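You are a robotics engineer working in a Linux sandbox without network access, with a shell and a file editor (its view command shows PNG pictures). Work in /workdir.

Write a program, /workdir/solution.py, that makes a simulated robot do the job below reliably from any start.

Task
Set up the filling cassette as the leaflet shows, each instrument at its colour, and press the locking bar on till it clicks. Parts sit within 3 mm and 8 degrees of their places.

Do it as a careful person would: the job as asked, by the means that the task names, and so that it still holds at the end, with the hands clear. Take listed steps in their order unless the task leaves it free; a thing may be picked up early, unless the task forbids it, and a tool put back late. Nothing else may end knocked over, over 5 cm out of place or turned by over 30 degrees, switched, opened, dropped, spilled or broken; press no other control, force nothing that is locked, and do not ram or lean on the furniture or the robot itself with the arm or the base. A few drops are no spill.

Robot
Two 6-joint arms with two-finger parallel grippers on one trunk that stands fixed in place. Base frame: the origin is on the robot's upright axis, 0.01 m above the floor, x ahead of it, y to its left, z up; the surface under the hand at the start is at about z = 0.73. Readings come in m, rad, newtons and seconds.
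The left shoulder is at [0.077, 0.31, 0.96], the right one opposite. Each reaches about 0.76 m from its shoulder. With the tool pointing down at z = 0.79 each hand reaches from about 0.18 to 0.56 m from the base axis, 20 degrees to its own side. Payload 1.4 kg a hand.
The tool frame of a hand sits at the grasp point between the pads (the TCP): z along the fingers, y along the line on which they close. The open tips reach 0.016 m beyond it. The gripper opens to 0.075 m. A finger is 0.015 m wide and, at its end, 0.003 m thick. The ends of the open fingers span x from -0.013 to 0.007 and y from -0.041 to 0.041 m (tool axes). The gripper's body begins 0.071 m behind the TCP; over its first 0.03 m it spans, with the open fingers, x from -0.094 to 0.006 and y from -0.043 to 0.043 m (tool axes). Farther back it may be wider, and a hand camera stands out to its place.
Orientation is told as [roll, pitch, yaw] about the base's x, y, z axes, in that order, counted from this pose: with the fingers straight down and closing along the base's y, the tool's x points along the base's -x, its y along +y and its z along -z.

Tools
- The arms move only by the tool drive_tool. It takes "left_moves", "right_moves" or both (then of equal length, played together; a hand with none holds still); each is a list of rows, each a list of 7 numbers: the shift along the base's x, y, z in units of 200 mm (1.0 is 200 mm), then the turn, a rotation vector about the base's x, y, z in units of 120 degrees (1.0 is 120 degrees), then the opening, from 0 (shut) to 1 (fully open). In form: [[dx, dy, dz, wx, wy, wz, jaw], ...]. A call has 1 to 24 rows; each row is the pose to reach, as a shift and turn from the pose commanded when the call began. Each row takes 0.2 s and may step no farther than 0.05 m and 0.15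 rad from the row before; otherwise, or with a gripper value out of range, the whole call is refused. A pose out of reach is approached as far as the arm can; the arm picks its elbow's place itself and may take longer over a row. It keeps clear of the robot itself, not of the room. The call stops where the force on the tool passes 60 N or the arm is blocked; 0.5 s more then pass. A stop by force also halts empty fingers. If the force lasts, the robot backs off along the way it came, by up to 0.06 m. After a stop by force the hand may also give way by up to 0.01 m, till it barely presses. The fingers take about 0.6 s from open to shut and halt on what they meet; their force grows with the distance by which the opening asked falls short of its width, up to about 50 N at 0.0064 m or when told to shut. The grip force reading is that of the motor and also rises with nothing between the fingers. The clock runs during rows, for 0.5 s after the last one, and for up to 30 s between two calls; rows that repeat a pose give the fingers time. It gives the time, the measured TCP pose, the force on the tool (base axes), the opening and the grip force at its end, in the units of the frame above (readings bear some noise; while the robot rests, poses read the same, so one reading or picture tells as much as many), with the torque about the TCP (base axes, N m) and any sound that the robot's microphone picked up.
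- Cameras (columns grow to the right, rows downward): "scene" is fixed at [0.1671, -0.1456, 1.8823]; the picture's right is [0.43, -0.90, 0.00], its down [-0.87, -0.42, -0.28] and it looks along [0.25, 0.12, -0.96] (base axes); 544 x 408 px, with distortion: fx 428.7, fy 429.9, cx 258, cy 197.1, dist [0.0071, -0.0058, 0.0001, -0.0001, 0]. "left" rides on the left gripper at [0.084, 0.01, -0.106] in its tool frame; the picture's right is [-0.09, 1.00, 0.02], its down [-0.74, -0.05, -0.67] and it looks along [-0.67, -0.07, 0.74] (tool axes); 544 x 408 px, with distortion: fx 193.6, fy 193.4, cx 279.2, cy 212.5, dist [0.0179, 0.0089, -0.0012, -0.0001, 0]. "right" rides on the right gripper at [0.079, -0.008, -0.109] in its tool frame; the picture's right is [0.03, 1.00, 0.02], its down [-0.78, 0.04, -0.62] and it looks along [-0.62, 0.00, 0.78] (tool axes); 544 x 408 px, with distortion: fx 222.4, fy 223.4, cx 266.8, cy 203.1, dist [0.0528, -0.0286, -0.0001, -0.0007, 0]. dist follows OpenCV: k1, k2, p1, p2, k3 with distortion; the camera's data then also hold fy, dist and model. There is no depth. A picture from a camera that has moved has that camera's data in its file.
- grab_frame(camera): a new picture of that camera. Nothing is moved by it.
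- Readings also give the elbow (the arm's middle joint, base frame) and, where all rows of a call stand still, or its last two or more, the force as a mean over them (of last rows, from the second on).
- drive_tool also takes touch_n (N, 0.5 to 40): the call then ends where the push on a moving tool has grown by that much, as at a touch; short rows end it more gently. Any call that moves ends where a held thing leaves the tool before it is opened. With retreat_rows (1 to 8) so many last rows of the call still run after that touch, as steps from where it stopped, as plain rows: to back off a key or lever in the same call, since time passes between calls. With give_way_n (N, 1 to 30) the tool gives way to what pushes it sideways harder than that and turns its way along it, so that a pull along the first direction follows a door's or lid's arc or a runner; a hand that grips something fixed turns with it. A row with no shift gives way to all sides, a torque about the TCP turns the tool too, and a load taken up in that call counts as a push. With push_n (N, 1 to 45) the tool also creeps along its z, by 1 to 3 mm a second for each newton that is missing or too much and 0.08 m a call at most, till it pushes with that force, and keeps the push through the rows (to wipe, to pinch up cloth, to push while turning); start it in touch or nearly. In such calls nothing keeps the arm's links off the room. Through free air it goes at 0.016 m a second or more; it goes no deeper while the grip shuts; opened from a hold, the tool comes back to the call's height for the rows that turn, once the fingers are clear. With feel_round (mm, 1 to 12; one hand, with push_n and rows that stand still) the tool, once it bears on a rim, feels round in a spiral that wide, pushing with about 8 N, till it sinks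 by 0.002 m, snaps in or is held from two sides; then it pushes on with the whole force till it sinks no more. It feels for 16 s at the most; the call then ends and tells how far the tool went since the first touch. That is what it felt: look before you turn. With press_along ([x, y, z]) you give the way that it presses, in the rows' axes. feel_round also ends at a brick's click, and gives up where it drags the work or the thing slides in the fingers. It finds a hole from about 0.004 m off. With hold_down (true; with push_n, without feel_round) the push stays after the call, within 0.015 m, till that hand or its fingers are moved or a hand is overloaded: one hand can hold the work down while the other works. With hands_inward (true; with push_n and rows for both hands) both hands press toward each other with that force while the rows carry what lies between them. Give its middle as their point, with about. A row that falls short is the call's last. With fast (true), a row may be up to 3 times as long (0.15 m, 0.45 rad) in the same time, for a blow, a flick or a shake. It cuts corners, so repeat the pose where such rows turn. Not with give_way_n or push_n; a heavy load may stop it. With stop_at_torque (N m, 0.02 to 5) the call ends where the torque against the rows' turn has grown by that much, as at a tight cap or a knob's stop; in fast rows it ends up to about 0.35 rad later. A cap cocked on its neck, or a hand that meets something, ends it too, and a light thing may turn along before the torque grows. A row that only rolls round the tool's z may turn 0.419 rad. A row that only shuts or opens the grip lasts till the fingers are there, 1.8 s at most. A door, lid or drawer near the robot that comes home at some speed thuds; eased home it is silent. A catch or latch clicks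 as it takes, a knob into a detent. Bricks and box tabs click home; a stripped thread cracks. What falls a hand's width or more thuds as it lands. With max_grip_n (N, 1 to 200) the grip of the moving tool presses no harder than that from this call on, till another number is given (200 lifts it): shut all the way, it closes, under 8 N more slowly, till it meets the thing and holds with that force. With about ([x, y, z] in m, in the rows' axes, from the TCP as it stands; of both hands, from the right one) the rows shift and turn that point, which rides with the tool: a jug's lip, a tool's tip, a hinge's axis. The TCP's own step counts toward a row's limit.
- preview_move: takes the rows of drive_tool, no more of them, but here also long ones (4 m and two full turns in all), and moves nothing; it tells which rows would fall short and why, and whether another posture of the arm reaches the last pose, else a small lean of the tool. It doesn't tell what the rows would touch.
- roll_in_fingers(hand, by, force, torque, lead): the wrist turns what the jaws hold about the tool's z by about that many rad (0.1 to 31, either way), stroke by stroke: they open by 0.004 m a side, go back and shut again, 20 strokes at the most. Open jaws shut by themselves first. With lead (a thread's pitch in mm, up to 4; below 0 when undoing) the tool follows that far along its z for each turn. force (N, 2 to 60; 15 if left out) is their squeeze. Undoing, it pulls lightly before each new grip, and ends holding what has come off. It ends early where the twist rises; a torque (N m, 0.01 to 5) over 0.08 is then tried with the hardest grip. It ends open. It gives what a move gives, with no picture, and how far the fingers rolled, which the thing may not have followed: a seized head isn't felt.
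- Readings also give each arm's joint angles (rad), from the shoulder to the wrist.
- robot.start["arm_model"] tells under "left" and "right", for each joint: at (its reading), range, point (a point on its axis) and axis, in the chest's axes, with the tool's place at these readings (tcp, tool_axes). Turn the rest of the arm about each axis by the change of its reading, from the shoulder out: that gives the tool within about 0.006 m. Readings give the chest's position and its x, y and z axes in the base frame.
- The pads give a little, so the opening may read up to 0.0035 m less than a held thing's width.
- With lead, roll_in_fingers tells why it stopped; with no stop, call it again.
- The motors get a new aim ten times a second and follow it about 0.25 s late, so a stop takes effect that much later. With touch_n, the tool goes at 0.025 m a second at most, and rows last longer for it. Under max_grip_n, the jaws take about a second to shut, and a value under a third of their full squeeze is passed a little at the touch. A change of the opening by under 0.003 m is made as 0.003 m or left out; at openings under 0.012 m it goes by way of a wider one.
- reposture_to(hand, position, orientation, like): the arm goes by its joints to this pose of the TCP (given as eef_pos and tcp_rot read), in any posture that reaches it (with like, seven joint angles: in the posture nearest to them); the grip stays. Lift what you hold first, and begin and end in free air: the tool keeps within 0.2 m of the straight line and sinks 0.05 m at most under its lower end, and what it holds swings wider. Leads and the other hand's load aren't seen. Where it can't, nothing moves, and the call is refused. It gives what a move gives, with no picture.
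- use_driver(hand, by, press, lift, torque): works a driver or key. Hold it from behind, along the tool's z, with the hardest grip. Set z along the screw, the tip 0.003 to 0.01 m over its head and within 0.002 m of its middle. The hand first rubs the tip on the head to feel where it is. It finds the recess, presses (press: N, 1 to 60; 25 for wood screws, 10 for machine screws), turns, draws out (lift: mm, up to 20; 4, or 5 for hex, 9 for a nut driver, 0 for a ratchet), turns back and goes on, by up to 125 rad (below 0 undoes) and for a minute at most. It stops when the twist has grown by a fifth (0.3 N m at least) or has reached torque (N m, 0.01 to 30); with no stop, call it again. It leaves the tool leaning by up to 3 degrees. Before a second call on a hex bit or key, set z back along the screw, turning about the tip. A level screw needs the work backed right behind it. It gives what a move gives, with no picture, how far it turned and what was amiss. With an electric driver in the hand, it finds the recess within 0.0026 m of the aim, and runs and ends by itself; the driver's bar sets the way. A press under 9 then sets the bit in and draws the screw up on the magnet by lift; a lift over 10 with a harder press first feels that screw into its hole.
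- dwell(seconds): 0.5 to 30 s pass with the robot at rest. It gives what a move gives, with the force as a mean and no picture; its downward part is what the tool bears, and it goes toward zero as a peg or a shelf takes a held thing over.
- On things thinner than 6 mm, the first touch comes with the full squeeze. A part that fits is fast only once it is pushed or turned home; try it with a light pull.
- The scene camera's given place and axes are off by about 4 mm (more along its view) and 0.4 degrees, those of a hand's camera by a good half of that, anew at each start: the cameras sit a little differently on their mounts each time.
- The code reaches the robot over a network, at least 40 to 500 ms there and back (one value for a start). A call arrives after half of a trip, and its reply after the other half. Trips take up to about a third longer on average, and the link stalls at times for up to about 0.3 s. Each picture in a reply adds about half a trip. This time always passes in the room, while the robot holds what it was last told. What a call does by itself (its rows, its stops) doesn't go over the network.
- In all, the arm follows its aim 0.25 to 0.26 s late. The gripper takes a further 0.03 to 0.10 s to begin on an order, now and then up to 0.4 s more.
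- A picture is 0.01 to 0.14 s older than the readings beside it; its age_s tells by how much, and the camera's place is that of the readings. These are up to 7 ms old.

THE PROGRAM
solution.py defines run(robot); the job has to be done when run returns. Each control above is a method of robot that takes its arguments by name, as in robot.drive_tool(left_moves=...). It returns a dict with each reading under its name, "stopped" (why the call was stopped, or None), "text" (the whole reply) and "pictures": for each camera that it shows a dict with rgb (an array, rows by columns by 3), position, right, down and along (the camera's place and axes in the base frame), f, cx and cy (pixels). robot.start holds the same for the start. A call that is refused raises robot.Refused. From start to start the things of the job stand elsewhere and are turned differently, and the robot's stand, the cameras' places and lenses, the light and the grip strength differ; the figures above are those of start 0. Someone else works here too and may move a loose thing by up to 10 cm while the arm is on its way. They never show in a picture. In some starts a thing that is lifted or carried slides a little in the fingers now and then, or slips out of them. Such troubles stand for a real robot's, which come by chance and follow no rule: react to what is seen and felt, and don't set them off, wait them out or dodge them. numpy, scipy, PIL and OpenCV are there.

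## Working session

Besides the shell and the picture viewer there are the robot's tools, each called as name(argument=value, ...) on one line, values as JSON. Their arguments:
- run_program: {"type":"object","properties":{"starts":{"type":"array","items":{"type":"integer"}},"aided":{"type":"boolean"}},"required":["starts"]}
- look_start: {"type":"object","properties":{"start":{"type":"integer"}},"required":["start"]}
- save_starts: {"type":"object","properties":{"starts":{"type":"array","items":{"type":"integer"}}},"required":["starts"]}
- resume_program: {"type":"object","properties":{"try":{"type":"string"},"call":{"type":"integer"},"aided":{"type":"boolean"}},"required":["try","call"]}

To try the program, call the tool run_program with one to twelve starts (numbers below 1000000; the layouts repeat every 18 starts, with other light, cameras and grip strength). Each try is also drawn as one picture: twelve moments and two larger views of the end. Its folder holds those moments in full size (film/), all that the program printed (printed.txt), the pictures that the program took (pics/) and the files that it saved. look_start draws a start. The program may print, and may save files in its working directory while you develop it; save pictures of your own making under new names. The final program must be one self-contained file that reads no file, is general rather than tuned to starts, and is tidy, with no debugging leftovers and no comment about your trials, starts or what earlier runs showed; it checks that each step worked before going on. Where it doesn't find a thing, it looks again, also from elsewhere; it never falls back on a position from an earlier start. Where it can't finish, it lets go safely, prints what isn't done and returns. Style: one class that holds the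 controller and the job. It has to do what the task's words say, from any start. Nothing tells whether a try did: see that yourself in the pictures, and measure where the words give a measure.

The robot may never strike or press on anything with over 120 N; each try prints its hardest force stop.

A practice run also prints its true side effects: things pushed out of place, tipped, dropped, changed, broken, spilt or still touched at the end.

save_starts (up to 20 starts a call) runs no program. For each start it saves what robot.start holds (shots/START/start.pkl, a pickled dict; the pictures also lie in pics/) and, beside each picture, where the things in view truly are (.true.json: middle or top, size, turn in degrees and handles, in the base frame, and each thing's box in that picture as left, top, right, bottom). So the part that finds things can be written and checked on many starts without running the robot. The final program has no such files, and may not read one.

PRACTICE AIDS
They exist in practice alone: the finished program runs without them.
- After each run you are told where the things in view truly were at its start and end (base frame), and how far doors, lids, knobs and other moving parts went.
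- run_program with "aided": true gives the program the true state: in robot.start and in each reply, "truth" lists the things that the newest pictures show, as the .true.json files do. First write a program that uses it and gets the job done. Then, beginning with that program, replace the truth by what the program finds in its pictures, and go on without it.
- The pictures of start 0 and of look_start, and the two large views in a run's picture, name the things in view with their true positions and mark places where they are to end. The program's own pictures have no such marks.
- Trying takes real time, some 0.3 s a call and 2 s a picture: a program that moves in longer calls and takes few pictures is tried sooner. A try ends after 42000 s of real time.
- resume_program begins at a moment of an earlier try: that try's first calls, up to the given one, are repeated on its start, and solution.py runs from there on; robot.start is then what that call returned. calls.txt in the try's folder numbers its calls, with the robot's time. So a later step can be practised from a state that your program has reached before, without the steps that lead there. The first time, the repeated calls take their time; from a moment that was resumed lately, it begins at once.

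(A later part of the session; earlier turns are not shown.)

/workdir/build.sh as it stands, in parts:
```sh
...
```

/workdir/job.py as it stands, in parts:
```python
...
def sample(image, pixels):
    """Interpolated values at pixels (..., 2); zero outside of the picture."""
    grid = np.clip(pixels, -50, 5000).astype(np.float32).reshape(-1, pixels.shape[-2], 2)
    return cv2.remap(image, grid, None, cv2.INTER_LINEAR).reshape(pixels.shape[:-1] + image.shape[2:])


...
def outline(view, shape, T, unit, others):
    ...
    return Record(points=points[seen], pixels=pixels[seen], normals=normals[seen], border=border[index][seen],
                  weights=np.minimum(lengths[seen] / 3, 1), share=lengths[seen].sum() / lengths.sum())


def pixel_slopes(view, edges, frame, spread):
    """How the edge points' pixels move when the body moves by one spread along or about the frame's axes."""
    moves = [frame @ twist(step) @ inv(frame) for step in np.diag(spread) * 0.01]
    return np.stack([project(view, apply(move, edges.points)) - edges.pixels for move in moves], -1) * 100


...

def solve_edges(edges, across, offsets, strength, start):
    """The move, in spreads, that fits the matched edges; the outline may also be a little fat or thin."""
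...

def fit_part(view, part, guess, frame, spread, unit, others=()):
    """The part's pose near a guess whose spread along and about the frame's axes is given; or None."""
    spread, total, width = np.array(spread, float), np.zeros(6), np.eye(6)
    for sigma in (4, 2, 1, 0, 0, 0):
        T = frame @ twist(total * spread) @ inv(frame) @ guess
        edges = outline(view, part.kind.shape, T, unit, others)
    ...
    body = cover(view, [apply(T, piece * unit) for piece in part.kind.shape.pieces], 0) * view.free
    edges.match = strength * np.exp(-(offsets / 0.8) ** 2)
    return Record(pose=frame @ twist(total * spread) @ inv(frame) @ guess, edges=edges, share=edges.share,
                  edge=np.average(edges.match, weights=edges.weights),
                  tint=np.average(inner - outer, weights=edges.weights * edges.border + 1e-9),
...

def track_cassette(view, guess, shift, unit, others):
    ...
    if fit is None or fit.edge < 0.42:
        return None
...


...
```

```bash
cd /workdir && cp -r src src_v3 && cat ed.py && python3 - <<'E'
from ed import *
sub('2a_vis','''    grid = np.clip(pixels, -50, 5000)''','''    if not pixels.size:
        return np.zeros(pixels.shape[:-1] + image.shape[2:], np.float32)
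    grid = np.clip(pixels, -50, 5000)''')
sub('2b_parts','''share=lengths[seen].sum() / lengths.sum())''','''share=lengths[seen].sum() / (lengths.sum() + 1e-9))''',
'''    """How the edge points' pixels move when the body moves by one spread along or about the frame's axes."""
    moves = [frame @ twist(step) @ inv(frame) for step in np.diag(spread) * 0.01]''',
'''    """How the edge points' pixels move when the body makes each of the spread's moves."""
    moves = [frame @ twist(step) @ inv(frame) for step in spread * 0.01]''',
'''    """The part's pose near a guess whose spread along and about the frame's axes is given; or None."""
    spread, total, width = np.array(spread, float), np.zeros(6), np.eye(6)
    for sigma in (4, 2, 1, 0, 0, 0):
        T = frame @ twist(total * spread) @ inv(frame) @ guess''',
'''    """The part's pose near a guess, or None. The spread's six rows are the guess's likely errors in the frame."""
    total, width = np.zeros(6), np.eye(6)
    for sigma in (4, 2, 1, 0, 0, 0):
        T = frame @ twist(total @ spread) @ inv(frame) @ guess''',
'''Record(pose=frame @ twist(total * spread)''','''Record(pose=frame @ twist(total @ spread)''')
between('2b_parts','def track_cassette','def merit','''def track_cassette(view, guess, shift, unit, others):
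    """The cassette's pose close to a guess, or None. As the slots repeat, patches and rims have to fit best there."""
    fit = fit_part(view, PATTERN, guess, view.tool, np.diag([shift] * 3 + [2.5 * shift] * 3), unit, others)
    if fit is None or fit.edge < 0.42:
        return None
    points = apply(inv(fit.pose), fit.edges.points) / unit
    unique = (points[:, 2] > 1) | (abs(points[:, 1]) > 70)
    points, normals, weights = points[unique], fit.edges.normals[unique], fit.edges.weights[unique]
    scores = []
    for step in box((0, -10, 10, -20, 20, -30, 30), (0, -20, 20), (0,)):
        edges = Record(pixels=project(view, apply(fit.pose, (points + step) * unit)), normals=normals)
        scores.append(weights @ agreement(*match_edges(view, edges)) / (weights.sum() + 5))
    bonus = 0.04 if norm(difference(fit.pose, guess)[:2]) < 0.005 else 0.0
    return fit.pose if scores[0] + bonus > max(0.3, *scores[1:]) else None


''')
sub('2b_parts','''def solve_edges(''','''def agreement(offsets, strength):
    return strength * np.exp(-(offsets / 0.8) ** 2)


def solve_edges(''','''    edges.match = strength * np.exp(-(offsets / 0.8) ** 2)
''','','np.average(edges.match, weights','np.average(agreement(offsets, strength), weights')
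sub('3b_job','''        spread = [shift, shift, rise, 1e-4 if part.kind is HANDLE else tilt, tilt, yaw]
''','''        spread = np.diag([shift, shift, rise, 1e-4 if part.kind is HANDLE else tilt, tilt, yaw])
        eye = apply(inv(frame), view.camera[:3, 3])
        spread[2, :3] = rise * eye / norm(eye)
''','''fit_part(view, part, seat, seat, [0.002, 0.0015, rise, 15 * rise, 15 * rise, 0.015], self.unit,
                               self.screens(part))''','''fit_part(view, part, seat, seat, np.diag([0.002, 0.0015, rise, 15 * rise, 15 * rise, 0.015]),
                               self.unit, self.screens(part))''')
sub('3c_job','spread = [slide, 0.3 * min(slide, 0.002), slide, 0.01, 25 * slide, 0.01]','spread = np.diag([slide, 0.3 * min(slide, 0.002), slide, 0.01, 25 * slide, 0.01])')
E
./build.sh full; cat > e13.py <<'E'
# height error of the pre-grasp estimate for different depth spreads
from slip import *
rows=[]
for d in sorted(glob.glob('runs/'+sys.argv[1]+'*')):
    R=load(d[5:]); ns=sorted(R.shots); S=[R.shots[n] for n in ns]; out=''
    for k in range(1,len(S)-3):
        if S[k].held and not S[k-1].held:
            i=S[k].held[0]; e=k
            while e+2<len(S) and S[e+1].held: e+=1
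            if not 1<i<10 or e+2>=len(S) or e==k: continue
            j,_=state(R,ns[e+1]); p=j.parts[i]; seat=j.seat(p)
            if p.pose is None or norm(difference(p.pose,seat)[:3])>.008 or j.over_cassette(S[k-1].parts[i][0]): continue
            a,b=true_of(S[e],i,seat[:3,3]),true_of(S[e+1],i,seat[:3,3])
            if not a or not b or ns[k] in range(360,370) and d[-1]=='3': continue
            true=apply(inv(seat)@S[e].tool,PAD)[2]-(a['centre'][2]-b['centre'][2])
            row=[true-apply(inv(S[k-1].parts[i][0])@S[k-1].tool,PAD)[2]]
            j,v1=state(R,ns[k-3]); v2=view(R,ns[k-2]); p=j.parts[i]
            for r1,r2 in ((.004,.003),(.008,.004),(.008,.008),(.015,.008)):
                g=p.pose
                for v,sh,r in ((v1,.004,r1),(v2,.0015,r2)):
                    f=j.refit(v,p,g,sh,r); g=f.pose if f else g
                row.append(true-apply(inv(g)@S[k-1].tool,PAD)[2])
            rows.append(row)
            if abs(np.array(row)).max()>.0035: print(d[-1],NAMES[i],ns[k-2],np.array(row)*1e3)
print(np.mean(rows,0)*1e3,np.std(rows,0)*1e3)
E
python3 e13.py 012
```

```text
def sub(p,*pairs):
    p='src/'+p+'.py'; s=open(p).read()
    for a,b in zip(pairs[::2],pairs[1::2]):
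        assert s.count(a)==1,(p,a[:60],s.count(a))
        s=s.replace(a,b)
    open(p,'w').write(s)
def between(p,a,b,new):
    p='src/'+p+'.py'; s=open(p).read(); i=s.index(a); k=s.index(b,i) if b else len(s)
    open(p,'w').write(s[:i]+new+s[k:])
    fit 152 orange instrument [ 0.2  0.9  2.3  0.2 -2.2  0.8] sh 1.00 e 0.60 t 0.42 f 0.91 
    fit 154 orange instrument [-0.4  1.   0.9  0.  -0.  -1.8] sh 1.00 e 0.60 t 0.44 f 0.90 
    fit 152 orange instrument [-0.9  0.5  4.1 -0.4  4.1  1.7] sh 1.00 e 0.65 t 0.45 f 0.90 
    fit 154 orange instrument [ 0.5  1.4 -0.7 -0.1  1.1 -2.2] sh 1.00 e 0.61 t 0.44 f 0.90 
    fit 152 orange instrument [-0.9  0.5  4.1 -0.4  4.1  1.7] sh 1.00 e 0.65 t 0.45 f 0.90 
    fit 154 orange instrument [ 0.6  1.4 -0.8 -0.1  1.  -2.2] sh 1.00 e 0.61 t 0.44 f 0.90 
    fit 152 orange instrument [-0.8  0.5  4.  -0.4  4.   1.7] sh 1.00 e 0.64 t 0.44 f 0.90 
    fit 154 orange instrument [ 0.5  1.4 -0.6 -0.1  0.9 -2.3] sh 1.00 e 0.61 t 0.44 f 0.90 
    fit 177 yellow instrument [-0.5  0.6  1.3  0.2 -2.4  3.2] sh 1.00 e 0.63 t 0.40 f 0.91 
    fit 179 yellow instrument [-1.9  0.6  1.8 -0.5  4.9  1.3] sh 1.00 e 0.71 t 0.43 f 0.89 
    fit 177 yellow instrument [-1.4  0.5  2.9 -0.3  3.7  3.4] sh 1.00 e 0.64 t 0.41 f 0.90 
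    fit 179 yellow instrument [-1.2  0.7  0.3 -0.5  5.6  1. ] sh 1.00 e 0.72 t 0.43 f 0.89 
    fit 177 yellow instrument [-1.4  0.5  2.9 -0.3  3.7  3.4] sh 1.00 e 0.64 t 0.41 f 0.90 
    fit 179 yellow instrument [-1.3  0.7  0.4 -0.6  5.8  1. ] sh 1.00 e 0.72 t 0.43 f 0.89 
    fit 177 yellow instrument [-1.6  0.4  3.2 -0.4  4.3  2.7] sh 1.00 e 0.70 t 0.41 f 0.90 
    fit 179 yellow instrument [-1.1  0.7  0.1 -0.6  5.8  1.7] sh 1.00 e 0.72 t 0.43 f 0.89 
    fit 236 green instrument [ 0.7 -2.1 -3.5 -0.1  1.1 -7.6] sh 1.00 e 0.55 t 0.44 f 0.91 
    fit 238 green instrument [ 0.8  0.1 -0.4  0.1 -1.  -1.8] sh 1.00 e 0.51 t 0.42 f 0.91 
    fit 236 green instrument [ 0.8 -2.1 -3.7 -0.   0.3 -7.5] sh 1.00 e 0.55 t 0.44 f 0.91 
    fit 238 green instrument [ 0.8  0.1 -0.4  0.1 -1.3 -2. ] sh 1.00 e 0.51 t 0.42 f 0.91 
    fit 236 green instrument [ 0.8 -2.1 -3.7 -0.   0.3 -7.5] sh 1.00 e 0.55 t 0.44 f 0.91 
    fit 238 green instrument [ 0.8  0.1 -0.4  0.1 -1.3 -2.1] sh 1.00 e 0.51 t 0.42 f 0.91 
    fit 236 green instrument [ 1.  -2.1 -3.9  0.  -0.3 -7.6] sh 1.00 e 0.55 t 0.44 f 0.91 
    fit 238 green instrument [ 0.7  0.1 -0.2  0.1 -1.4 -2. ] sh 1.00 e 0.51 t 0.42 f 0.91 
    fit 264 blue instrument [-0.5  1.5 -2.6 -0.1  1.2 12.8] sh 1.00 e 0.49 t 0.27 f 0.69 
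    fit 266 blue instrument [ 1.7  0.2 -1.4 -0.1  1.3 -3.2] sh 0.96 e 0.39 t 0.22 f 0.71 
    fit 264 blue instrument [-0.3  1.4 -3.  -0.1  1.  12.8] sh 1.00 e 0.50 t 0.27 f 0.70 
    fit 266 blue instrument [ 2.1  0.1 -1.7 -0.   0.2 -0.8] sh 0.96 e 0.40 t 0.23 f 0.71 
    fit 264 blue instrument [-0.3  1.4 -3.  -0.1  1.  12.8] sh 1.00 e 0.50 t 0.27 f 0.70 
    fit 266 blue instrument [ 2.7 -0.1 -2.4  0.1 -0.6 -0.1] sh 0.96 e 0.42 t 0.23 f 0.72 
    fit 264 blue instrument [-0.1  1.4 -3.3 -0.1  1.2 12.7] sh 1.00 e 0.51 t 0.28 f 0.70 
    fit 266 blue instrument [ 2.6 -0.  -2.1  0.1 -0.8  0.2] sh 0.96 e 0.41 t 0.24 f 0.72 
    fit 323 purple instrument [ 0.3  0.8 -0.4  0.  -0.2  0.5] sh 1.00 e 0.50 t 0.38 f 0.85 
    fit 325 purple instrument [ 1.6 -0.  -0.5  0.1 -1.1 -1.6] sh 1.00 e 0.53 t 0.33 f 0.85 
    fit 323 purple instrument [ 0.2  0.8 -0.3  0.  -0.2  0.7] sh 1.00 e 0.50 t 0.38 f 0.85 
    fit 325 purple instrument [ 1.7  0.  -0.6  0.1 -1.3 -1.7] sh 1.00 e 0.53 t 0.33 f 0.85 
    fit 323 purple instrument [ 0.2  0.8 -0.3  0.  -0.2  0.7] sh 1.00 e 0.50 t 0.38 f 0.85 
    fit 325 purple instrument [ 1.8  0.  -0.7  0.1 -1.4 -1.7] sh 1.00 e 0.53 t 0.33 f 0.85 
    fit 323 purple instrument [ 0.4  0.8 -0.5  0.1 -0.6  0.6] sh 1.00 e 0.50 t 0.38 f 0.85 
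    fit 325 purple instrument [ 1.7 -0.  -0.5  0.1 -1.5 -1.6] sh 1.00 e 0.53 t 0.33 f 0.85 
    fit 350 white instrument [ 0.2  1.6 -0.8 -0.5  4.9 -3.7] sh 1.00 e 0.64 t 0.24 f 0.63 
    fit 352 white instrument [-0.  -0.4  0.3 -0.4  4.2 -2.4] sh 1.00 e 0.59 t 0.28 f 0.65 
    fit 350 white instrument [ 0.2  1.6 -0.8 -0.5  4.6 -3.9] sh 1.00 e 0.64 t 0.25 f 0.63 
    fit 352 white instrument [-0.  -0.4  0.2 -0.4  4.2 -2.3] sh 1.00 e 0.59 t 0.28 f 0.65 
    fit 350 white instrument [ 0.2  1.6 -0.8 -0.5  4.6 -3.9] sh 1.00 e 0.64 t 0.25 f 0.63 
    fit 352 white instrument [ 0.  -0.4  0.2 -0.4  4.6 -2.4] sh 1.00 e 0.60 t 0.28 f 0.66 
    fit 350 white instrument [ 0.2  1.6 -0.8 -0.5  4.6 -4. ] sh 1.00 e 0.63 t 0.25 f 0.63 
    fit 352 white instrument [-0.  -0.4  0.2 -0.4  4.5 -2.2] sh 1.00 e 0.59 t 0.28 f 0.65 
    fit 407 black instrument [-0.4  0.1  2.1 -0.1  0.3 15.2] sh 1.00 e 0.68 t 0.39 f 0.65 
    fit 409 black instrument [-0.   0.6  0.2  0.9 -2.   4.5] sh 1.00 e 0.65 t 0.31 f 0.62 
    fit 407 black instrument [-3.  -1.1  5.3  0.7 -1.6 15.7] sh 1.00 e 0.70 t 0.34 f 0.65 
    fit 409 black instrument [ 0.1  0.5 -0.7  0.6 -1.2  2. ] sh 1.00 e 0.61 t 0.28 f 0.61 
    fit 407 black instrument [-3.  -1.1  5.3  0.7 -1.6 15.7] sh 1.00 e 0.70 t 0.34 f 0.65 
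    fit 409 black instrument [ 1.1  1.  -1.6  0.4 -0.9  2.4] sh 1.00 e 0.64 t 0.29 f 0.61 
    fit 407 black instrument [-3.1 -1.2  5.4  0.6 -1.4 15.6] sh 1.00 e 0.70 t 0.34 f 0.65 
    fit 409 black instrument [ 0.7  0.8 -1.3  0.5 -1.1  2.3] sh 1.00 e 0.63 t 0.29 f 0.61 
    fit 103 red instrument [-0.7 -0.1  1.3 -0.2  1.   1.6] sh 1.00 e 0.58 t 0.41 f 0.87 
    fit 105 red instrument [ 0.1 -2.   0.2  0.2 -0.7 -2. ] sh 0.90 e 0.54 t 0.30 f 0.85 
    fit 103 red instrument [-0.4 -0.1  0.9 -0.2  1.   2.3] sh 1.00 e 0.58 t 0.41 f 0.88 
    fit 105 red instrument [-0.1 -2.   0.5  0.1 -0.4 -2.7] sh 0.90 e 0.54 t 0.31 f 0.86 
    fit 103 red instrument [-0.4 -0.1  0.9 -0.2  1.   2.3] sh 1.00 e 0.58 t 0.41 f 0.88 
    fit 105 red instrument [-0.1 -2.   0.5  0.1 -0.4 -2.7] sh 0.90 e 0.54 t 0.31 f 0.86 
    fit 103 red instrument [ 0.2 -0.  -0.1 -0.1  0.6  2.3] sh 1.00 e 0.58 t 0.42 f 0.88 
    fit 105 red instrument [-0.3 -2.1  1.  -0.1  0.5 -3.2] sh 0.91 e 0.54 t 0.31 f 0.87 
    fit 156 orange instrument [ 0.3 -0.8 -0.5  0.1 -0.6 -3.7] sh 1.00 e 0.66 t 0.48 f 0.91 
    fit 158 orange instrument [-0.5 -0.4  1.3 -0.5  2.5 -0.6] sh 1.00 e 0.66 t 0.44 f 0.90 
    fit 156 orange instrument [ 0.4 -0.8 -0.6  0.2 -0.8 -3.8] sh 1.00 e 0.67 t 0.48 f 0.92 
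    fit 158 orange instrument [-0.8 -0.4  1.7 -0.8  3.8 -0.7] sh 1.00 e 0.62 t 0.44 f 0.90 
    fit 156 orange instrument [ 0.4 -0.8 -0.6  0.2 -0.8 -3.8] sh 1.00 e 0.67 t 0.48 f 0.92 
    fit 158 orange instrument [-0.7 -0.4  1.6 -0.7  3.2 -0.8] sh 1.00 e 0.65 t 0.44 f 0.90 
    fit 156 orange instrument [ 0.4 -0.8 -0.6  0.2 -0.8 -3.7] sh 1.00 e 0.67 t 0.48 f 0.91 
    fit 158 orange instrument [-0.7 -0.4  1.6 -0.8  4.  -0.9] sh 1.00 e 0.60 t 0.44 f 0.90 
    fit 181 yellow instrument [ -3.    0.7   4.    0.2  -0.9 -11.6] sh 1.00 e 0.73 t 0.43 f 0.87 
    fit 183 yellow instrument [-0.2 -0.4  1.1 -0.5  2.5 -0.4] sh 1.00 e 0.74 t 0.37 f 0.85 
    fit 181 yellow instrument [ -3.1   0.7   4.3   0.1  -0.3 -11.6] sh 1.00 e 0.74 t 0.43 f 0.87 
    fit 183 yellow instrument [-0.3 -0.4  1.2 -0.8  3.8 -0.7] sh 1.00 e 0.75 t 0.36 f 0.85 
    fit 181 yellow instrument [ -3.1   0.7   4.3   0.1  -0.3 -11.6] sh 1.00 e 0.74 t 0.43 f 0.87 
    fit 183 yellow instrument [-0.3 -0.4  1.2 -0.8  3.9 -0.7] sh 1.00 e 0.75 t 0.36 f 0.85 
    fit 181 yellow instrument [ -3.1   0.7   4.3  -0.    0.2 -11.8] sh 1.00 e 0.74 t 0.43 f 0.87 
    fit 183 yellow instrument [-0.3 -0.4  1.2 -0.8  4.  -0.4] sh 1.00 e 0.75 t 0.36 f 0.85 
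    fit 203 green instrument [-9.4 -7.2 12.4  0.3 -1.7  4.4] sh 1.00 e 0.46 t 0.46 f 0.81 
    fit 205 green instrument [ 1.3 -0.6  1.7  0.6 -2.9  0.1] sh 1.00 e 0.45 t 0.38 f 0.78 
    fit 203 green instrument [-10.1  -7.2  14.   -0.1   0.6   4.5] sh 1.00 e 0.47 t 0.46 f 0.79 
    fit 205 green instrument [ 1.4 -0.6  0.9 -0.1  0.4  0.9] sh 1.00 e 0.45 t 0.38 f 0.77 
    fit 203 green instrument [-10.1  -7.2  14.   -0.1   0.6   4.5] sh 1.00 e 0.47 t 0.46 f 0.79 
    fit 205 green instrument [ 1.7 -0.6  0.5  0.3 -1.5 -0.1] sh 1.00 e 0.46 t 0.38 f 0.77 
    fit 203 green instrument [-10.1  -7.2  14.1  -0.2   1.    5.1] sh 1.00 e 0.48 t 0.46 f 0.79 
    fit 205 green instrument [ 1.7 -0.6  0.3  0.4 -1.7 -0.6] sh 1.00 e 0.45 t 0.38 f 0.77 
1 green 205 [-11.4  -1.6  -0.7  -1.2  -1.2]
    fit 237 blue instrument [ 0.3 -1.4 -0.2 -0.3  1.3 -3.5] sh 1.00 e 0.47 t 0.43 f 0.78 
    fit 239 blue instrument [ 0.2  0.2  0.  -0.3  1.4  2. ] sh 1.00 e 0.48 t 0.36 f 0.77 
    fit 237 blue instrument [ 0.3 -1.4 -0.2 -0.3  1.3 -3.5] sh 1.00 e 0.47 t 0.43 f 0.78 
    fit 239 blue instrument [ 0.2  0.3 -0.  -0.3  1.4  1.9] sh 1.00 e 0.47 t 0.37 f 0.77 
    fit 237 blue instrument [ 0.3 -1.4 -0.2 -0.3  1.3 -3.5] sh 1.00 e 0.47 t 0.43 f 0.78 
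    fit 239 blue instrument [ 1.1  0.3 -1.5 -0.   0.1  1.4] sh 1.00 e 0.47 t 0.41 f 0.80 
    fit 237 blue instrument [ 0.3 -1.4 -0.2 -0.3  1.3 -3.3] sh 1.00 e 0.47 t 0.43 f 0.79 
    fit 239 blue instrument [ 0.8  0.3 -1.  -0.2  0.9  1.4] sh 1.00 e 0.47 t 0.41 f 0.80 
    fit 259 purple instrument [-1.7 -1.8  2.9 -0.1  0.4 -0. ] sh 1.00 e 0.43 t 0.35 f 0.71 
    fit 261 purple instrument [ 0.5 -0.3  0.7  0.  -0.1  1.9] sh 1.00 e 0.39 t 0.26 f 0.68 
    fit 259 purple instrument [-1.4 -1.8  2.6 -0.   0.2  0.1] sh 1.00 e 0.43 t 0.37 f 0.72 
    fit 261 purple instrument [ 0.4 -0.3  0.8  0.1 -0.5  1.9] sh 1.00 e 0.38 t 0.28 f 0.69 
    fit 259 purple instrument [-1.4 -1.8  2.6 -0.   0.2  0.1] sh 1.00 e 0.43 t 0.37 f 0.72 
    fit 261 purple instrument [ 0.7 -0.3  0.5  0.2 -0.7  2.8] sh 1.00 e 0.37 t 0.30 f 0.70 
    fit 259 purple instrument [-1.7 -1.8  3.  -0.1  0.6  0.1] sh 1.00 e 0.43 t 0.36 f 0.72 
    fit 261 purple instrument [ 0.9 -0.3  0.3  0.1 -0.6  2.7] sh 1.00 e 0.37 t 0.30 f 0.70 
    fit 288 white instrument [-0.8  0.2  0.2 -0.6  2.7  4.5] sh 1.00 e 0.68 t 0.37 f 0.71 
    fit 290 white instrument [-0.3  0.7  1.2 -1.   5.   2.6] sh 1.00 e 0.70 t 0.37 f 0.72 
    fit 288 white instrument [-0.8  0.2  0.2 -0.6  2.8  4.6] sh 1.00 e 0.68 t 0.37 f 0.71 
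    fit 290 white instrument [-0.3  0.7  1.2 -1.1  5.2  2.4] sh 1.00 e 0.70 t 0.37 f 0.72 
    fit 288 white instrument [-0.8  0.2  0.2 -0.6  2.8  4.6] sh 1.00 e 0.68 t 0.37 f 0.71 
    fit 290 white instrument [-0.3  0.7  1.2 -1.1  5.1  2.4] sh 1.00 e 0.70 t 0.37 f 0.72 
    fit 288 white instrument [-0.8  0.2  0.2 -0.6  2.8  4.4] sh 1.00 e 0.68 t 0.37 f 0.71 
    fit 290 white instrument [-0.4  0.7  1.3 -1.1  5.4  2.6] sh 1.00 e 0.70 t 0.37 f 0.72 
    fit 316 black instrument [-0.3  0.2  0.1 -0.6  3.   5. ] sh 1.00 e 0.75 t 0.40 f 0.73 
    fit 318 black instrument [ 0.7 -0.5  0.3 -0.7  3.5 -1.5] sh 1.00 e 0.66 t 0.27 f 0.68 
    fit 316 black instrument [-0.3  0.2  0.1 -0.6  3.1  5. ] sh 1.00 e 0.75 t 0.40 f 0.73 
    fit 318 black instrument [ 0.6 -0.5  0.4 -0.7  3.5 -1.5] sh 1.00 e 0.66 t 0.27 f 0.68 
    fit 316 black instrument [-0.3  0.2  0.1 -0.6  3.1  5. ] sh 1.00 e 0.75 t 0.40 f 0.73 
    fit 318 black instrument [ 1.4 -0.5 -0.3 -0.6  2.7 -1.4] sh 1.00 e 0.66 t 0.27 f 0.68 
    fit 316 black instrument [-0.3  0.2  0.1 -0.6  3.1  5. ] sh 1.00 e 0.75 t 0.40 f 0.73 
    fit 318 black instrument [ 1.3 -0.5 -0.3 -0.6  3.  -1.2] sh 1.00 e 0.65 t 0.27 f 0.68 
    fit 94 red instrument [-1.5 -1.1  0.3  0.3  1.   1.3] sh 1.00 e 0.60 t 0.51 f 0.92 
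    fit 96 red instrument [-0.3 -1.9 -0.2  0.5  1.9 -3. ] sh 0.89 e 0.59 t 0.46 f 0.92 
    fit 94 red instrument [-1.5 -1.1  0.3  0.3  1.   1.2] sh 1.00 e 0.60 t 0.51 f 0.91 
    fit 96 red instrument [-0.2 -1.9 -0.3  0.5  1.8 -3.2] sh 0.89 e 0.59 t 0.46 f 0.92 
    fit 94 red instrument [-1.5 -1.1  0.3  0.3  1.   1.2] sh 1.00 e 0.60 t 0.51 f 0.91 
    fit 96 red instrument [-0.2 -1.9 -0.3  0.5  1.7 -3.4] sh 0.89 e 0.59 t 0.46 f 0.92 
    fit 94 red instrument [-1.5 -1.1  0.2  0.3  1.   1.3] sh 1.00 e 0.60 t 0.51 f 0.92 
    fit 96 red instrument [-0.3 -1.9 -0.1  0.5  1.7 -3.4] sh 0.89 e 0.59 t 0.46 f 0.92 
    fit 124 orange instrument [ 0.1 -2.6 -1.1  0.   0.1 -1. ] sh 1.00 e 0.63 t 0.48 f 0.96 
    fit 126 orange instrument [-0.1 -0.6  0.6 -0.3 -1.2 -1.7] sh 1.00 e 0.58 t 0.47 f 0.93 
    fit 124 orange instrument [ 0.1 -2.6 -1.2  0.   0.  -1.3] sh 1.00 e 0.63 t 0.48 f 0.96 
    fit 126 orange instrument [-0.1 -0.6  0.3 -0.4 -1.4 -1.6] sh 1.00 e 0.57 t 0.47 f 0.95 
    fit 124 orange instrument [ 0.1 -2.6 -1.2  0.   0.  -1.3] sh 1.00 e 0.63 t 0.48 f 0.96 
    fit 126 orange instrument [-0.1 -0.6  0.4 -0.4 -1.3 -1.7] sh 1.00 e 0.58 t 0.47 f 0.94 
    fit 124 orange instrument [ 0.1 -2.6 -1.2 -0.1 -0.2 -0.9] sh 1.00 e 0.63 t 0.48 f 0.96 
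    fit 126 orange instrument [-0.1 -0.6  0.4 -0.4 -1.3 -2. ] sh 1.00 e 0.58 t 0.47 f 0.94 
    fit 150 yellow instrument [-0.8  0.5  2.1 -0.  -0.1 -1.5] sh 1.00 e 0.67 t 0.49 f 0.91 
    fit 152 yellow instrument [-0.4 -0.1  1.2  0.6  2.  -1. ] sh 1.00 e 0.65 t 0.39 f 0.88 
    fit 150 yellow instrument [-1.   0.5  2.5  0.1  0.4 -1.8] sh 1.00 e 0.67 t 0.49 f 0.91 
    fit 152 yellow instrument [-0.4 -0.   1.3  0.7  2.4 -0.9] sh 1.00 e 0.68 t 0.39 f 0.87 
    fit 150 yellow instrument [-1.   0.5  2.5  0.1  0.4 -1.8] sh 1.00 e 0.67 t 0.49 f 0.91 
    fit 152 yellow instrument [-0.3 -0.1  0.9  0.6  2.2 -0.8] sh 1.00 e 0.64 t 0.40 f 0.88 
    fit 150 yellow instrument [-0.9  0.5  2.3  0.1  0.3 -1.9] sh 1.00 e 0.67 t 0.49 f 0.92 
    fit 152 yellow instrument [-0.3 -0.1  1.1  0.7  2.3 -0.7] sh 1.00 e 0.64 t 0.40 f 0.88 
    fit 170 green instrument [ 0.4 -0.  -1.7  0.1  0.5  4.3] sh 1.00 e 0.49 t 0.45 f 0.87 
    fit 172 green instrument [0.2 0.4 0.4 0.1 0.5 0.7] sh 1.00 e 0.45 t 0.39 f 0.86 
    fit 170 green instrument [ 0.5 -0.  -1.8  0.1  0.2  4.3] sh 1.00 e 0.49 t 0.45 f 0.87 
    fit 172 green instrument [0.1 0.4 0.5 0.1 0.5 0.2] sh 1.00 e 0.44 t 0.39 f 0.87 
    fit 170 green instrument [ 0.5 -0.  -1.8  0.1  0.2  4.3] sh 1.00 e 0.49 t 0.45 f 0.87 
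    fit 172 green instrument [ 0.2  0.3  0.3 -0.  -0.1  0.2] sh 1.00 e 0.45 t 0.39 f 0.87 
    fit 170 green instrument [ 0.6 -0.1 -2.1  0.   0.   4.1] sh 1.00 e 0.49 t 0.46 f 0.88 
    fit 172 green instrument [0.1 0.4 0.7 0.1 0.4 0.5] sh 1.00 e 0.44 t 0.39 f 0.87 
    fit 192 blue instrument [-0.4 -0.3 -0.4  0.1  0.2  0.7] sh 1.00 e 0.48 t 0.44 f 0.84 
    fit 194 blue instrument [ 1.1 -0.3 -0.2 -0.2 -0.6  0.7] sh 1.00 e 0.44 t 0.37 f 0.84 
    fit 192 blue instrument [-0.4 -0.3 -0.5  0.   0.1  0.6] sh 1.00 e 0.48 t 0.44 f 0.84 
    fit 194 blue instrument [ 1.1 -0.3 -0.1 -0.2 -0.6  0.7] sh 1.00 e 0.44 t 0.37 f 0.84 
    fit 192 blue instrument [-0.4 -0.3 -0.5  0.   0.1  0.6] sh 1.00 e 0.48 t 0.44 f 0.84 
    fit 194 blue instrument [ 1.1 -0.3 -0.2 -0.1 -0.5  1.1] sh 1.00 e 0.45 t 0.37 f 0.85 
    fit 192 blue instrument [-0.4 -0.3 -0.4  0.   0.2  0.7] sh 1.00 e 0.48 t 0.44 f 0.84 
    fit 194 blue instrument [ 1.2 -0.4 -0.3 -0.2 -0.5  0.7] sh 1.00 e 0.45 t 0.37 f 0.85 
    fit 220 purple instrument [-1.6 -0.1  1.9 -0.1 -0.4  0.7] sh 1.00 e 0.43 t 0.36 f 0.80 
< truncated lines 172-477 >
... sh 1.00 e 0.52 t 0.48 f 0.86 
    fit 180 green instrument [-0.8 -0.9  1.7  0.  -0.8 -1.6] sh 1.00 e 0.52 t 0.40 f 0.85 
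7 green 180 [-3.6 -2.8 -2.6 -2.6 -2.4]
    fit 200 blue instrument [-5.3 -3.9  5.   0.  -0.9  0.8] sh 1.00 e 0.49 t 0.50 f 0.83 
    fit 202 blue instrument [-0.4  0.   1.4  0.  -0.3 -2.3] sh 1.00 e 0.49 t 0.40 f 0.80 
    fit 200 blue instrument [-5.9 -3.8  6.5  0.  -0.1  0.3] sh 1.00 e 0.49 t 0.49 f 0.81 
    fit 202 blue instrument [-0.1 -0.   0.5 -0.   0.5 -2.1] sh 1.00 e 0.49 t 0.40 f 0.80 
    fit 200 blue instrument [-5.9 -3.8  6.5  0.  -0.1  0.3] sh 1.00 e 0.49 t 0.49 f 0.81 
    fit 202 blue instrument [-0.1 -0.   0.6 -0.   0.2 -1.8] sh 1.00 e 0.50 t 0.41 f 0.79 
    fit 200 blue instrument [-6.2 -3.8  7.1 -0.   0.2 -0. ] sh 1.00 e 0.49 t 0.49 f 0.81 
    fit 202 blue instrument [ 0.3 -0.1 -0.1 -0.   0.3 -1.8] sh 1.00 e 0.49 t 0.42 f 0.80 
7 blue 202 [-4.4 -2.8 -2.2 -2.1 -2.2]
    fit 221 purple instrument [-1.  -0.6  2.   0.  -0.7 -3.5] sh 1.00 e 0.46 t 0.46 f 0.81 
    fit 223 purple instrument [-0.3  0.   0.6  0.  -1.   4.5] sh 1.00 e 0.47 t 0.39 f 0.81 
    fit 221 purple instrument [-1.1 -0.6  2.2  0.  -0.4 -3.3] sh 1.00 e 0.46 t 0.46 f 0.81 
    fit 223 purple instrument [-0.2  0.   0.6  0.  -0.7  3.8] sh 1.00 e 0.47 t 0.39 f 0.81 
    fit 221 purple instrument [-1.1 -0.6  2.2  0.  -0.4 -3.3] sh 1.00 e 0.46 t 0.46 f 0.81 
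    fit 223 purple instrument [-0.3  0.   0.6  0.  -0.7  5. ] sh 1.00 e 0.47 t 0.38 f 0.81 
    fit 221 purple instrument [-1.2 -0.5  2.5  0.  -0.3 -3.3] sh 1.00 e 0.46 t 0.46 f 0.81 
    fit 223 purple instrument [-0.1 -0.   0.3  0.  -0.6  4.2] sh 1.00 e 0.47 t 0.38 f 0.81 
    fit 249 white instrument [ 0.4 -1.1 -1.1  0.  -0.3 -1.3] sh 1.00 e 0.79 t 0.43 f 0.75 
    fit 251 white instrument [ 0.1  0.1  0.8  0.  -0.7  1.3] sh 1.00 e 0.77 t 0.41 f 0.77 
    fit 249 white instrument [ 0.4 -1.1 -1.3  0.  -0.5 -1. ] sh 1.00 e 0.79 t 0.42 f 0.75 
    fit 251 white instrument [ 0.1  0.1  0.7  0.  -0.4  0.7] sh 1.00 e 0.76 t 0.41 f 0.77 
    fit 249 white instrument [ 0.4 -1.1 -1.3  0.  -0.5 -1. ] sh 1.00 e 0.79 t 0.42 f 0.75 
    fit 251 white instrument [-1.2  0.2  2.9 -0.   0.9  0.8] sh 1.00 e 0.77 t 0.43 f 0.76 
    fit 249 white instrument [ 0.4 -1.1 -1.3  0.  -0.5 -1.1] sh 1.00 e 0.79 t 0.43 f 0.75 
    fit 251 white instrument [-1.1  0.2  2.8 -0.   0.8  1. ] sh 1.00 e 0.77 t 0.43 f 0.76 
    fit 272 black instrument [-0.  -0.1  0.4 -0.1  2.4  1.3] sh 1.00 e 0.70 t 0.37 f 0.74 
    fit 274 black instrument [ 0.7 -0.  -0.8 -0.2  3.1  2. ] sh 1.00 e 0.71 t 0.28 f 0.69 
    fit 272 black instrument [-0.1 -0.1  0.5 -0.1  2.3  1.2] sh 1.00 e 0.72 t 0.37 f 0.73 
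    fit 274 black instrument [ 1.8 -0.1 -1.8 -0.   0.9  1.6] sh 1.00 e 0.71 t 0.27 f 0.69 
    fit 272 black instrument [-0.1 -0.1  0.5 -0.1  2.3  1.2] sh 1.00 e 0.72 t 0.37 f 0.73 
    fit 274 black instrument [ 2.2 -0.1 -2.1 -0.   0.4  1.8] sh 1.00 e 0.70 t 0.26 f 0.69 
    fit 272 black instrument [-0.2 -0.1  0.6 -0.1  2.4  1.2] sh 1.00 e 0.71 t 0.37 f 0.73 
    fit 274 black instrument [ 2.4 -0.1 -2.3  0.  -0.1  2. ] sh 1.00 e 0.71 t 0.26 f 0.69 
    fit 124 red instrument [-1.1 -1.7  1.   0.  -0.1  3.6] sh 1.00 e 0.55 t 0.43 f 0.88 
    fit 126 red instrument [ 0.4 -1.7 -0.1 -0.2  1.1 -2.5] sh 1.00 e 0.55 t 0.35 f 0.85 
    fit 124 red instrument [-0.6 -1.7  0.2 -0.2  0.9  3.6] sh 1.00 e 0.54 t 0.44 f 0.88 
    fit 126 red instrument [ 1.7 -1.7 -1.3  0.1 -0.3 -2.1] sh 1.00 e 0.56 t 0.35 f 0.87 
    fit 124 red instrument [-0.6 -1.7  0.2 -0.2  0.9  3.6] sh 1.00 e 0.54 t 0.44 f 0.88 
    fit 126 red instrument [ 1.9 -1.6 -1.4  0.1 -0.7 -2.1] sh 1.00 e 0.56 t 0.35 f 0.87 
    fit 124 red instrument [ 0.4 -1.6 -1.5  0.1 -0.5  4. ] sh 1.00 e 0.55 t 0.43 f 0.89 
    fit 126 red instrument [ 1.3 -1.7 -0.3  0.3 -1.8 -2.2] sh 1.00 e 0.56 t 0.35 f 0.87 
    fit 225 orange instrument [ 0.1 -0.1  0.4 -0.2  1.   1.2] sh 1.00 e 0.62 t 0.47 f 0.90 
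    fit 227 orange instrument [ 0.1 -1.3  0.4 -0.8  4.5 -3. ] sh 1.00 e 0.66 t 0.40 f 0.87 
    fit 225 orange instrument [ 0.1 -0.1  0.4 -0.2  1.   1.2] sh 1.00 e 0.62 t 0.47 f 0.90 
    fit 227 orange instrument [ 0.1 -1.3  0.3 -0.8  4.6 -2.9] sh 1.00 e 0.65 t 0.40 f 0.87 
    fit 225 orange instrument [ 0.1 -0.1  0.4 -0.2  1.   1.2] sh 1.00 e 0.62 t 0.47 f 0.90 
    fit 227 orange instrument [ 0.1 -1.3  0.3 -0.8  4.7 -2.9] sh 1.00 e 0.66 t 0.40 f 0.88 
    fit 225 orange instrument [ 0.1 -0.1  0.4 -0.2  1.1  1.6] sh 1.00 e 0.62 t 0.47 f 0.90 
    fit 227 orange instrument [ 0.1 -1.3  0.3 -0.8  4.7 -3.3] sh 1.00 e 0.65 t 0.40 f 0.87 
    fit 248 yellow instrument [-1.7 -0.1  1.5 -0.1  0.5 -9. ] sh 1.00 e 0.68 t 0.45 f 0.91 
    fit 250 yellow instrument [-1.1 -0.9  1.5 -1.   5.9 -1. ] sh 1.00 e 0.73 t 0.38 f 0.88 
    fit 248 yellow instrument [-1.7 -0.1  1.4 -0.1  0.6 -8.9] sh 1.00 e 0.68 t 0.45 f 0.91 
    fit 250 yellow instrument [-1.1 -0.9  1.6 -1.   5.8 -1. ] sh 1.00 e 0.73 t 0.37 f 0.88 
    fit 248 yellow instrument [-1.7 -0.1  1.4 -0.1  0.6 -8.9] sh 1.00 e 0.68 t 0.45 f 0.91 
    fit 250 yellow instrument [-1.2 -0.9  1.6 -1.1  6.1 -1. ] sh 1.00 e 0.73 t 0.37 f 0.88 
    fit 248 yellow instrument [-2.1 -0.2  2.1 -0.5  2.4 -9.1] sh 1.00 e 0.69 t 0.44 f 0.89 
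    fit 250 yellow instrument [-0.8 -0.8  1.  -1.1  6.1 -0.8] sh 1.00 e 0.73 t 0.37 f 0.88 
    fit 272 green instrument [-0.1 -0.4  0.1  0.3 -1.7 -4.9] sh 1.00 e 0.47 t 0.39 f 0.81 
    fit 274 green instrument [-2.1 -0.6  3.6 -0.2  1.3  0.5] sh 1.00 e 0.44 t 0.25 f 0.76 
    fit 272 green instrument [-0.7 -0.5  0.8  0.2 -1.1 -5.4] sh 1.00 e 0.48 t 0.39 f 0.81 
    fit 274 green instrument [-1.8 -0.5  3.4 -0.5  2.7  0.5] sh 1.00 e 0.48 t 0.25 f 0.75 
    fit 272 green instrument [-0.7 -0.5  0.8  0.2 -1.1 -5.4] sh 1.00 e 0.48 t 0.39 f 0.81 
    fit 274 green instrument [-1.9 -0.5  3.5 -0.6  3.2  0.5] sh 1.00 e 0.48 t 0.25 f 0.75 
    fit 272 green instrument [-2.8 -0.7  3.5 -0.5  2.7 -4.6] sh 1.00 e 0.48 t 0.35 f 0.78 
    fit 274 green instrument [ 0.2 -0.3  0.9 -0.6  3.1 -0.4] sh 1.00 e 0.48 t 0.25 f 0.74 
    fit 333 blue instrument [-0.1 -0.8 -0.6 -0.2  1.1  4.2] sh 1.00 e 0.47 t 0.34 f 0.78 
    fit 335 blue instrument [ 1.  -1.6 -0.3 -0.2  1.  -2. ] sh 1.00 e 0.48 t 0.27 f 0.76 
    fit 333 blue instrument [-0.1 -0.8 -0.7 -0.2  1.1  4.2] sh 1.00 e 0.47 t 0.34 f 0.78 
    fit 335 blue instrument [ 0.9 -1.6 -0.2 -0.2  0.9 -1.8] sh 1.00 e 0.48 t 0.27 f 0.76 
    fit 333 blue instrument [-0.1 -0.8 -0.7 -0.2  1.1  4.2] sh 1.00 e 0.47 t 0.34 f 0.78 
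    fit 335 blue instrument [ 0.9 -1.6 -0.1 -0.2  1.  -1.9] sh 1.00 e 0.48 t 0.27 f 0.76 
    fit 333 blue instrument [-0.1 -0.8 -0.7 -0.2  1.1  4.4] sh 1.00 e 0.48 t 0.34 f 0.79 
    fit 335 blue instrument [ 1.  -1.6 -0.2 -0.2  0.9 -2.1] sh 1.00 e 0.48 t 0.27 f 0.76 
    fit 391 purple instrument [ 0.4 -0.9  4.9  0.3 -1.6  0.8] sh 1.00 e 0.34 t 0.27 f 0.80 
    fit 393 purple instrument [-0.4  0.3  0.3  0.1 -0.6 -1.1] sh 1.00 e 0.37 t 0.24 f 0.80 
    fit 391 purple instrument [-0.  -1.   5.6  0.  -0.3  0.6] sh 1.00 e 0.34 t 0.28 f 0.79 
    fit 393 purple instrument [-0.1  0.4 -0.1  0.1 -0.6 -0.7] sh 1.00 e 0.37 t 0.24 f 0.80 
    fit 391 purple instrument [-0.  -1.   5.6  0.  -0.3  0.6] sh 1.00 e 0.34 t 0.28 f 0.79 
    fit 393 purple instrument [-0.   0.4 -0.2  0.1 -0.4 -0.9] sh 1.00 e 0.37 t 0.24 f 0.80 
    fit 391 purple instrument [-0.3 -1.1  5.9 -0.   0.1  0.3] sh 1.00 e 0.33 t 0.28 f 0.78 
    fit 393 purple instrument [ 0.1  0.5 -0.5  0.1 -0.4 -0.5] sh 1.00 e 0.37 t 0.24 f 0.80 
8 purple 393 [-3.6 -3.7 -3.5 -3.6 -3.5]
    fit 427 white instrument [-0.1 -0.7 -0.7 -1.1  5.9 -6.1] sh 1.00 e 0.65 t 0.25 f 0.65 
    fit 429 white instrument [ 0.6 -0.2  0.8 -1.   5.6 -0.4] sh 1.00 e 0.62 t 0.25 f 0.63 
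    fit 427 white instrument [-0.  -0.7 -0.8 -1.1  6.  -5.9] sh 1.00 e 0.65 t 0.25 f 0.65 
    fit 429 white instrument [ 0.5 -0.2  0.8 -1.   5.9 -0.8] sh 1.00 e 0.62 t 0.25 f 0.62 
    fit 427 white instrument [-0.  -0.7 -0.8 -1.1  6.  -5.9] sh 1.00 e 0.65 t 0.25 f 0.65 
    fit 429 white instrument [ 0.4 -0.2  0.9 -1.1  6.2 -0.9] sh 1.00 e 0.62 t 0.25 f 0.62 
    fit 427 white instrument [-0.  -0.7 -0.8 -1.1  5.9 -5.9] sh 1.00 e 0.65 t 0.25 f 0.65 
    fit 429 white instrument [ 0.4 -0.2  0.9 -1.1  6.1 -0.6] sh 1.00 e 0.62 t 0.25 f 0.62 
    fit 474 black instrument [ 1.  -1.8  0.4 -0.4  2.   0.9] sh 1.00 e 0.67 t 0.32 f 0.59 
    fit 476 black instrument [ 2.  -1.1 -0.5  0.2 -1.2 -1.6] sh 1.00 e 0.61 t 0.14 f 0.55 
    fit 474 black instrument [ 0.9 -1.8  0.4 -0.4  2.   0.8] sh 1.00 e 0.67 t 0.32 f 0.59 
    fit 476 black instrument [ 2.  -1.  -0.5  0.2 -1.2 -0.8] sh 1.00 e 0.60 t 0.14 f 0.55 
    fit 474 black instrument [ 0.9 -1.8  0.4 -0.4  2.   0.8] sh 1.00 e 0.67 t 0.32 f 0.59 
    fit 476 black instrument [ 2.2 -1.  -0.6  0.3 -1.4 -0.7] sh 1.00 e 0.61 t 0.14 f 0.55 
    fit 474 black instrument [ 1.7 -1.8 -0.3 -0.4  2.   0.8] sh 1.00 e 0.68 t 0.32 f 0.59 
    fit 476 black instrument [ 1.5 -1.1  0.   0.3 -1.4 -1.5] sh 1.00 e 0.60 t 0.14 f 0.55 
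    fit 119 red instrument [-7.7  0.2  7.8  0.1 -2.6  3. ] sh 1.00 e 0.40 t 0.39 f 0.89 
    fit 121 red instrument [-0.3 -1.4  1.   0.1 -2.6 -0.3] sh 0.98 e 0.39 t 0.32 f 0.87 
    fit 119 red instrument [-9.4  0.3 10.2  0.  -1.1  4.5] sh 1.00 e 0.40 t 0.39 f 0.87 
    fit 121 red instrument [ 0.5 -1.4 -0.6  0.1 -1.2 -2.4] sh 0.97 e 0.39 t 0.32 f 0.85 
    fit 119 red instrument [-9.4  0.3 10.2  0.  -1.1  4.5] sh 1.00 e 0.40 t 0.39 f 0.87 
    fit 121 red instrument [ 0.6 -1.4 -0.7  0.1 -1.4 -2.5] sh 0.97 e 0.39 t 0.32 f 0.86 
    fit 119 red instrument [-9.4  0.3 10.3  0.  -0.7  4.2] sh 1.00 e 0.40 t 0.39 f 0.87 
    fit 121 red instrument [ 0.8 -1.4 -0.8  0.1 -1.5 -1.9] sh 0.97 e 0.39 t 0.32 f 0.86 
    fit 175 orange instrument [-4.9 -3.7  6.8  0.1 -1.9  1.8] sh 1.00 e 0.43 t 0.35 f 0.88 
    fit 177 orange instrument [-0.7 -2.   0.5  0.1 -1.1 -3.1] sh 1.00 e 0.42 t 0.31 f 0.85 
    fit 175 orange instrument [-5.6 -3.7  8.  -0.   0.3  0.7] sh 1.00 e 0.43 t 0.34 f 0.87 
    fit 177 orange instrument [-0.4 -2.  -0.2  0.  -0.  -2.2] sh 1.00 e 0.42 t 0.31 f 0.85 
    fit 175 orange instrument [-5.6 -3.7  8.  -0.   0.3  0.7] sh 1.00 e 0.43 t 0.34 f 0.87 
    fit 177 orange instrument [-0.3 -2.  -0.3  0.  -0.2 -2.3] sh 1.00 e 0.42 t 0.31 f 0.85 
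    fit 175 orange instrument [-5.9 -3.7  8.5 -0.   0.6  1. ] sh 1.00 e 0.43 t 0.34 f 0.87 
    fit 177 orange instrument [-0.1 -2.  -0.7 -0.   0.1 -2.6] sh 1.00 e 0.42 t 0.30 f 0.85 
    fit 198 yellow instrument [-3.   3.7  5.   0.2 -3.6  0.3] sh 1.00 e 0.43 t 0.37 f 0.90 
    fit 200 yellow instrument [-0.1  0.5  0.1  0.  -0.9  0.9] sh 1.00 e 0.44 t 0.34 f 0.87 
    fit 198 yellow instrument [-3.6  3.7  5.9  0.1 -1.1 -0.4] sh 1.00 e 0.43 t 0.37 f 0.89 
    fit 200 yellow instrument [ 0.3  0.5 -0.6  0.  -0.8  1.7] sh 1.00 e 0.44 t 0.34 f 0.87 
    fit 198 yellow instrument [-3.6  3.7  5.9  0.1 -1.1 -0.4] sh 1.00 e 0.43 t 0.37 f 0.89 
    fit 200 yellow instrument [ 0.4  0.5 -0.6  0.  -0.9  1.5] sh 1.00 e 0.44 t 0.34 f 0.87 
    fit 198 yellow instrument [-4.1  3.7  6.6 -0.   0.   0.1] sh 1.00 e 0.43 t 0.37 f 0.88 
    fit 200 yellow instrument [ 0.8  0.5 -1.2  0.1 -1.   1. ] sh 1.00 e 0.44 t 0.34 f 0.87 
9 yellow 200 [-4.4 -4.3 -4.2 -4.2 -4.1]
    fit 226 green instrument [-5.1  3.   5.1  0.1 -1.8 -5.2] sh 1.00 e 0.39 t 0.24 f 0.74 
    fit 228 green instrument [ 0.4 -1.   0.2  0.  -0.5  0.3] sh 1.00 e 0.38 t 0.20 f 0.72 
    fit 226 green instrument [-5.6  3.   5.7  0.  -0.4 -5.4] sh 1.00 e 0.39 t 0.23 f 0.73 
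    fit 228 green instrument [ 0.6 -1.  -0.2  0.  -0.2  0.2] sh 1.00 e 0.38 t 0.20 f 0.71 
    fit 226 green instrument [-5.6  3.   5.7  0.  -0.4 -5.4] sh 1.00 e 0.39 t 0.23 f 0.73 
    fit 228 green instrument [ 0.7 -1.  -0.2  0.  -0.2  0.3] sh 1.00 e 0.38 t 0.20 f 0.71 
    fit 226 green instrument [-5.8  3.   6.  -0.   0.  -5.6] sh 1.00 e 0.39 t 0.23 f 0.74 
    fit 228 green instrument [ 0.8 -1.  -0.4  0.  -0.2  0.6] sh 1.00 e 0.38 t 0.20 f 0.71 
    fit 277 blue instrument [-6.5 -0.7  4.   0.  -0.8 -2.8] sh 1.00 e 0.43 t 0.23 f 0.69 
    fit 279 blue instrument [ 0.6 -1.1 -0.5  0.1 -1.  -2.6] sh 1.00 e 0.41 t 0.18 f 0.69 
    fit 277 blue instrument [-6.9 -0.6  4.5 -0.   0.3 -3.1] sh 1.00 e 0.42 t 0.23 f 0.69 
    fit 279 blue instrument [ 0.9 -1.1 -0.8  0.1 -1.  -2.2] sh 1.00 e 0.41 t 0.18 f 0.69 
    fit 277 blue instrument [-6.9 -0.6  4.5 -0.   0.3 -3.1] sh 1.00 e 0.42 t 0.23 f 0.69 
    fit 279 blue instrument [ 1.2 -1.2 -1.1  0.1 -1.3 -2.3] sh 1.00 e 0.41 t 0.18 f 0.69 
    fit 277 blue instrument [-7.2 -0.6  5.  -0.   0.7 -3.1] sh 1.00 e 0.42 t 0.22 f 0.69 
    fit 279 blue instrument [ 1.4 -1.2 -1.4  0.1 -1.3 -2.2] sh 1.00 e 0.41 t 0.18 f 0.69 
    fit 306 purple instrument [-5.  -3.   5.   0.1 -2.5 -6.9] sh 1.00 e 0.47 t 0.37 f 0.89 
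    fit 308 purple instrument [ 0.2  1.2  1.1 -0.   0.6  3.7] sh 1.00 e 0.47 t 0.37 f 0.86 
    fit 306 purple instrument [-5.8 -3.2  5.9  0.1 -2.  -6.6] sh 1.00 e 0.48 t 0.38 f 0.88 
    fit 308 purple instrument [-0.1  1.1  1.1 -0.   0.1  3.4] sh 1.00 e 0.49 t 0.37 f 0.85 
    fit 306 purple instrument [-5.8 -3.2  5.9  0.1 -2.  -6.6] sh 1.00 e 0.48 t 0.38 f 0.88 
    fit 308 purple instrument [-0.3  1.   1.2 -0.   0.2  3.7] sh 1.00 e 0.49 t 0.37 f 0.85 
    fit 306 purple instrument [-6.2 -3.2  6.4  0.1 -1.1 -6.8] sh 1.00 e 0.48 t 0.38 f 0.89 
    fit 308 purple instrument [-0.   1.1  0.8 -0.   0.1  3.8] sh 1.00 e 0.50 t 0.37 f 0.84 
9 purple 308 [-5.5 -6.2 -5.3 -5.2 -5.1]
    fit 354 white instrument [-0.3  0.9  0.9 -0.1  1.9 -1.1] sh 1.00 e 0.41 t 0.23 f 0.65 
    fit 356 white instrument [-0.1 -0.3  0.3 -0.1  1.4 -2.7] sh 1.00 e 0.47 t 0.20 f 0.61 
    fit 354 white instrument [-0.5  0.9  1.  -0.1  2.  -1.5] sh 1.00 e 0.41 t 0.22 f 0.65 
    fit 356 white instrument [-0.4 -0.3  0.4 -0.1  2.4 -2.7] sh 1.00 e 0.48 t 0.21 f 0.61 
    fit 354 white instrument [-0.5  0.9  1.  -0.1  2.  -1.5] sh 1.00 e 0.41 t 0.22 f 0.65 
    fit 356 white instrument [-0.3 -0.3  0.4 -0.1  2.4 -2.6] sh 1.00 e 0.47 t 0.21 f 0.61 
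    fit 354 white instrument [-0.4  0.9  1.  -0.1  2.1 -1.5] sh 1.00 e 0.42 t 0.22 f 0.65 
    fit 356 white instrument [-0.2 -0.3  0.3 -0.1  1.6 -2.4] sh 1.00 e 0.47 t 0.20 f 0.61 
    fit 429 black instrument [ 1.9  0.3  1.  -0.1  1.8 -1.4] sh 1.00 e 0.69 t 0.34 f 0.78 
    fit 431 black instrument [ 0.7 -1.   0.5  0.1 -1.5 -0.4] sh 1.00 e 0.66 t 0.22 f 0.68 
    fit 429 black instrument [ 1.7  0.3  1.1 -0.1  2.1 -1.4] sh 1.00 e 0.69 t 0.34 f 0.78 
    fit 431 black instrument [ 0.8 -1.   0.4  0.1 -1.2 -0.6] sh 1.00 e 0.66 t 0.22 f 0.68 
    fit 429 black instrument [ 1.7  0.3  1.1 -0.1  2.1 -1.4] sh 1.00 e 0.69 t 0.34 f 0.78 
    fit 431 black instrument [ 0.5 -1.   0.7  0.1 -1.1  0. ] sh 1.00 e 0.65 t 0.23 f 0.68 
    fit 429 black instrument [ 2.6  0.4  0.2 -0.1  1.8 -1.6] sh 1.00 e 0.68 t 0.33 f 0.78 
    fit 431 black instrument [-0.2 -1.1  1.5  0.  -1.  -0.2] sh 1.00 e 0.65 t 0.22 f 0.68 
[-1.1 -1.  -1.  -1.  -1. ] [1.9 1.5 1.4 1.4 1.4]
```

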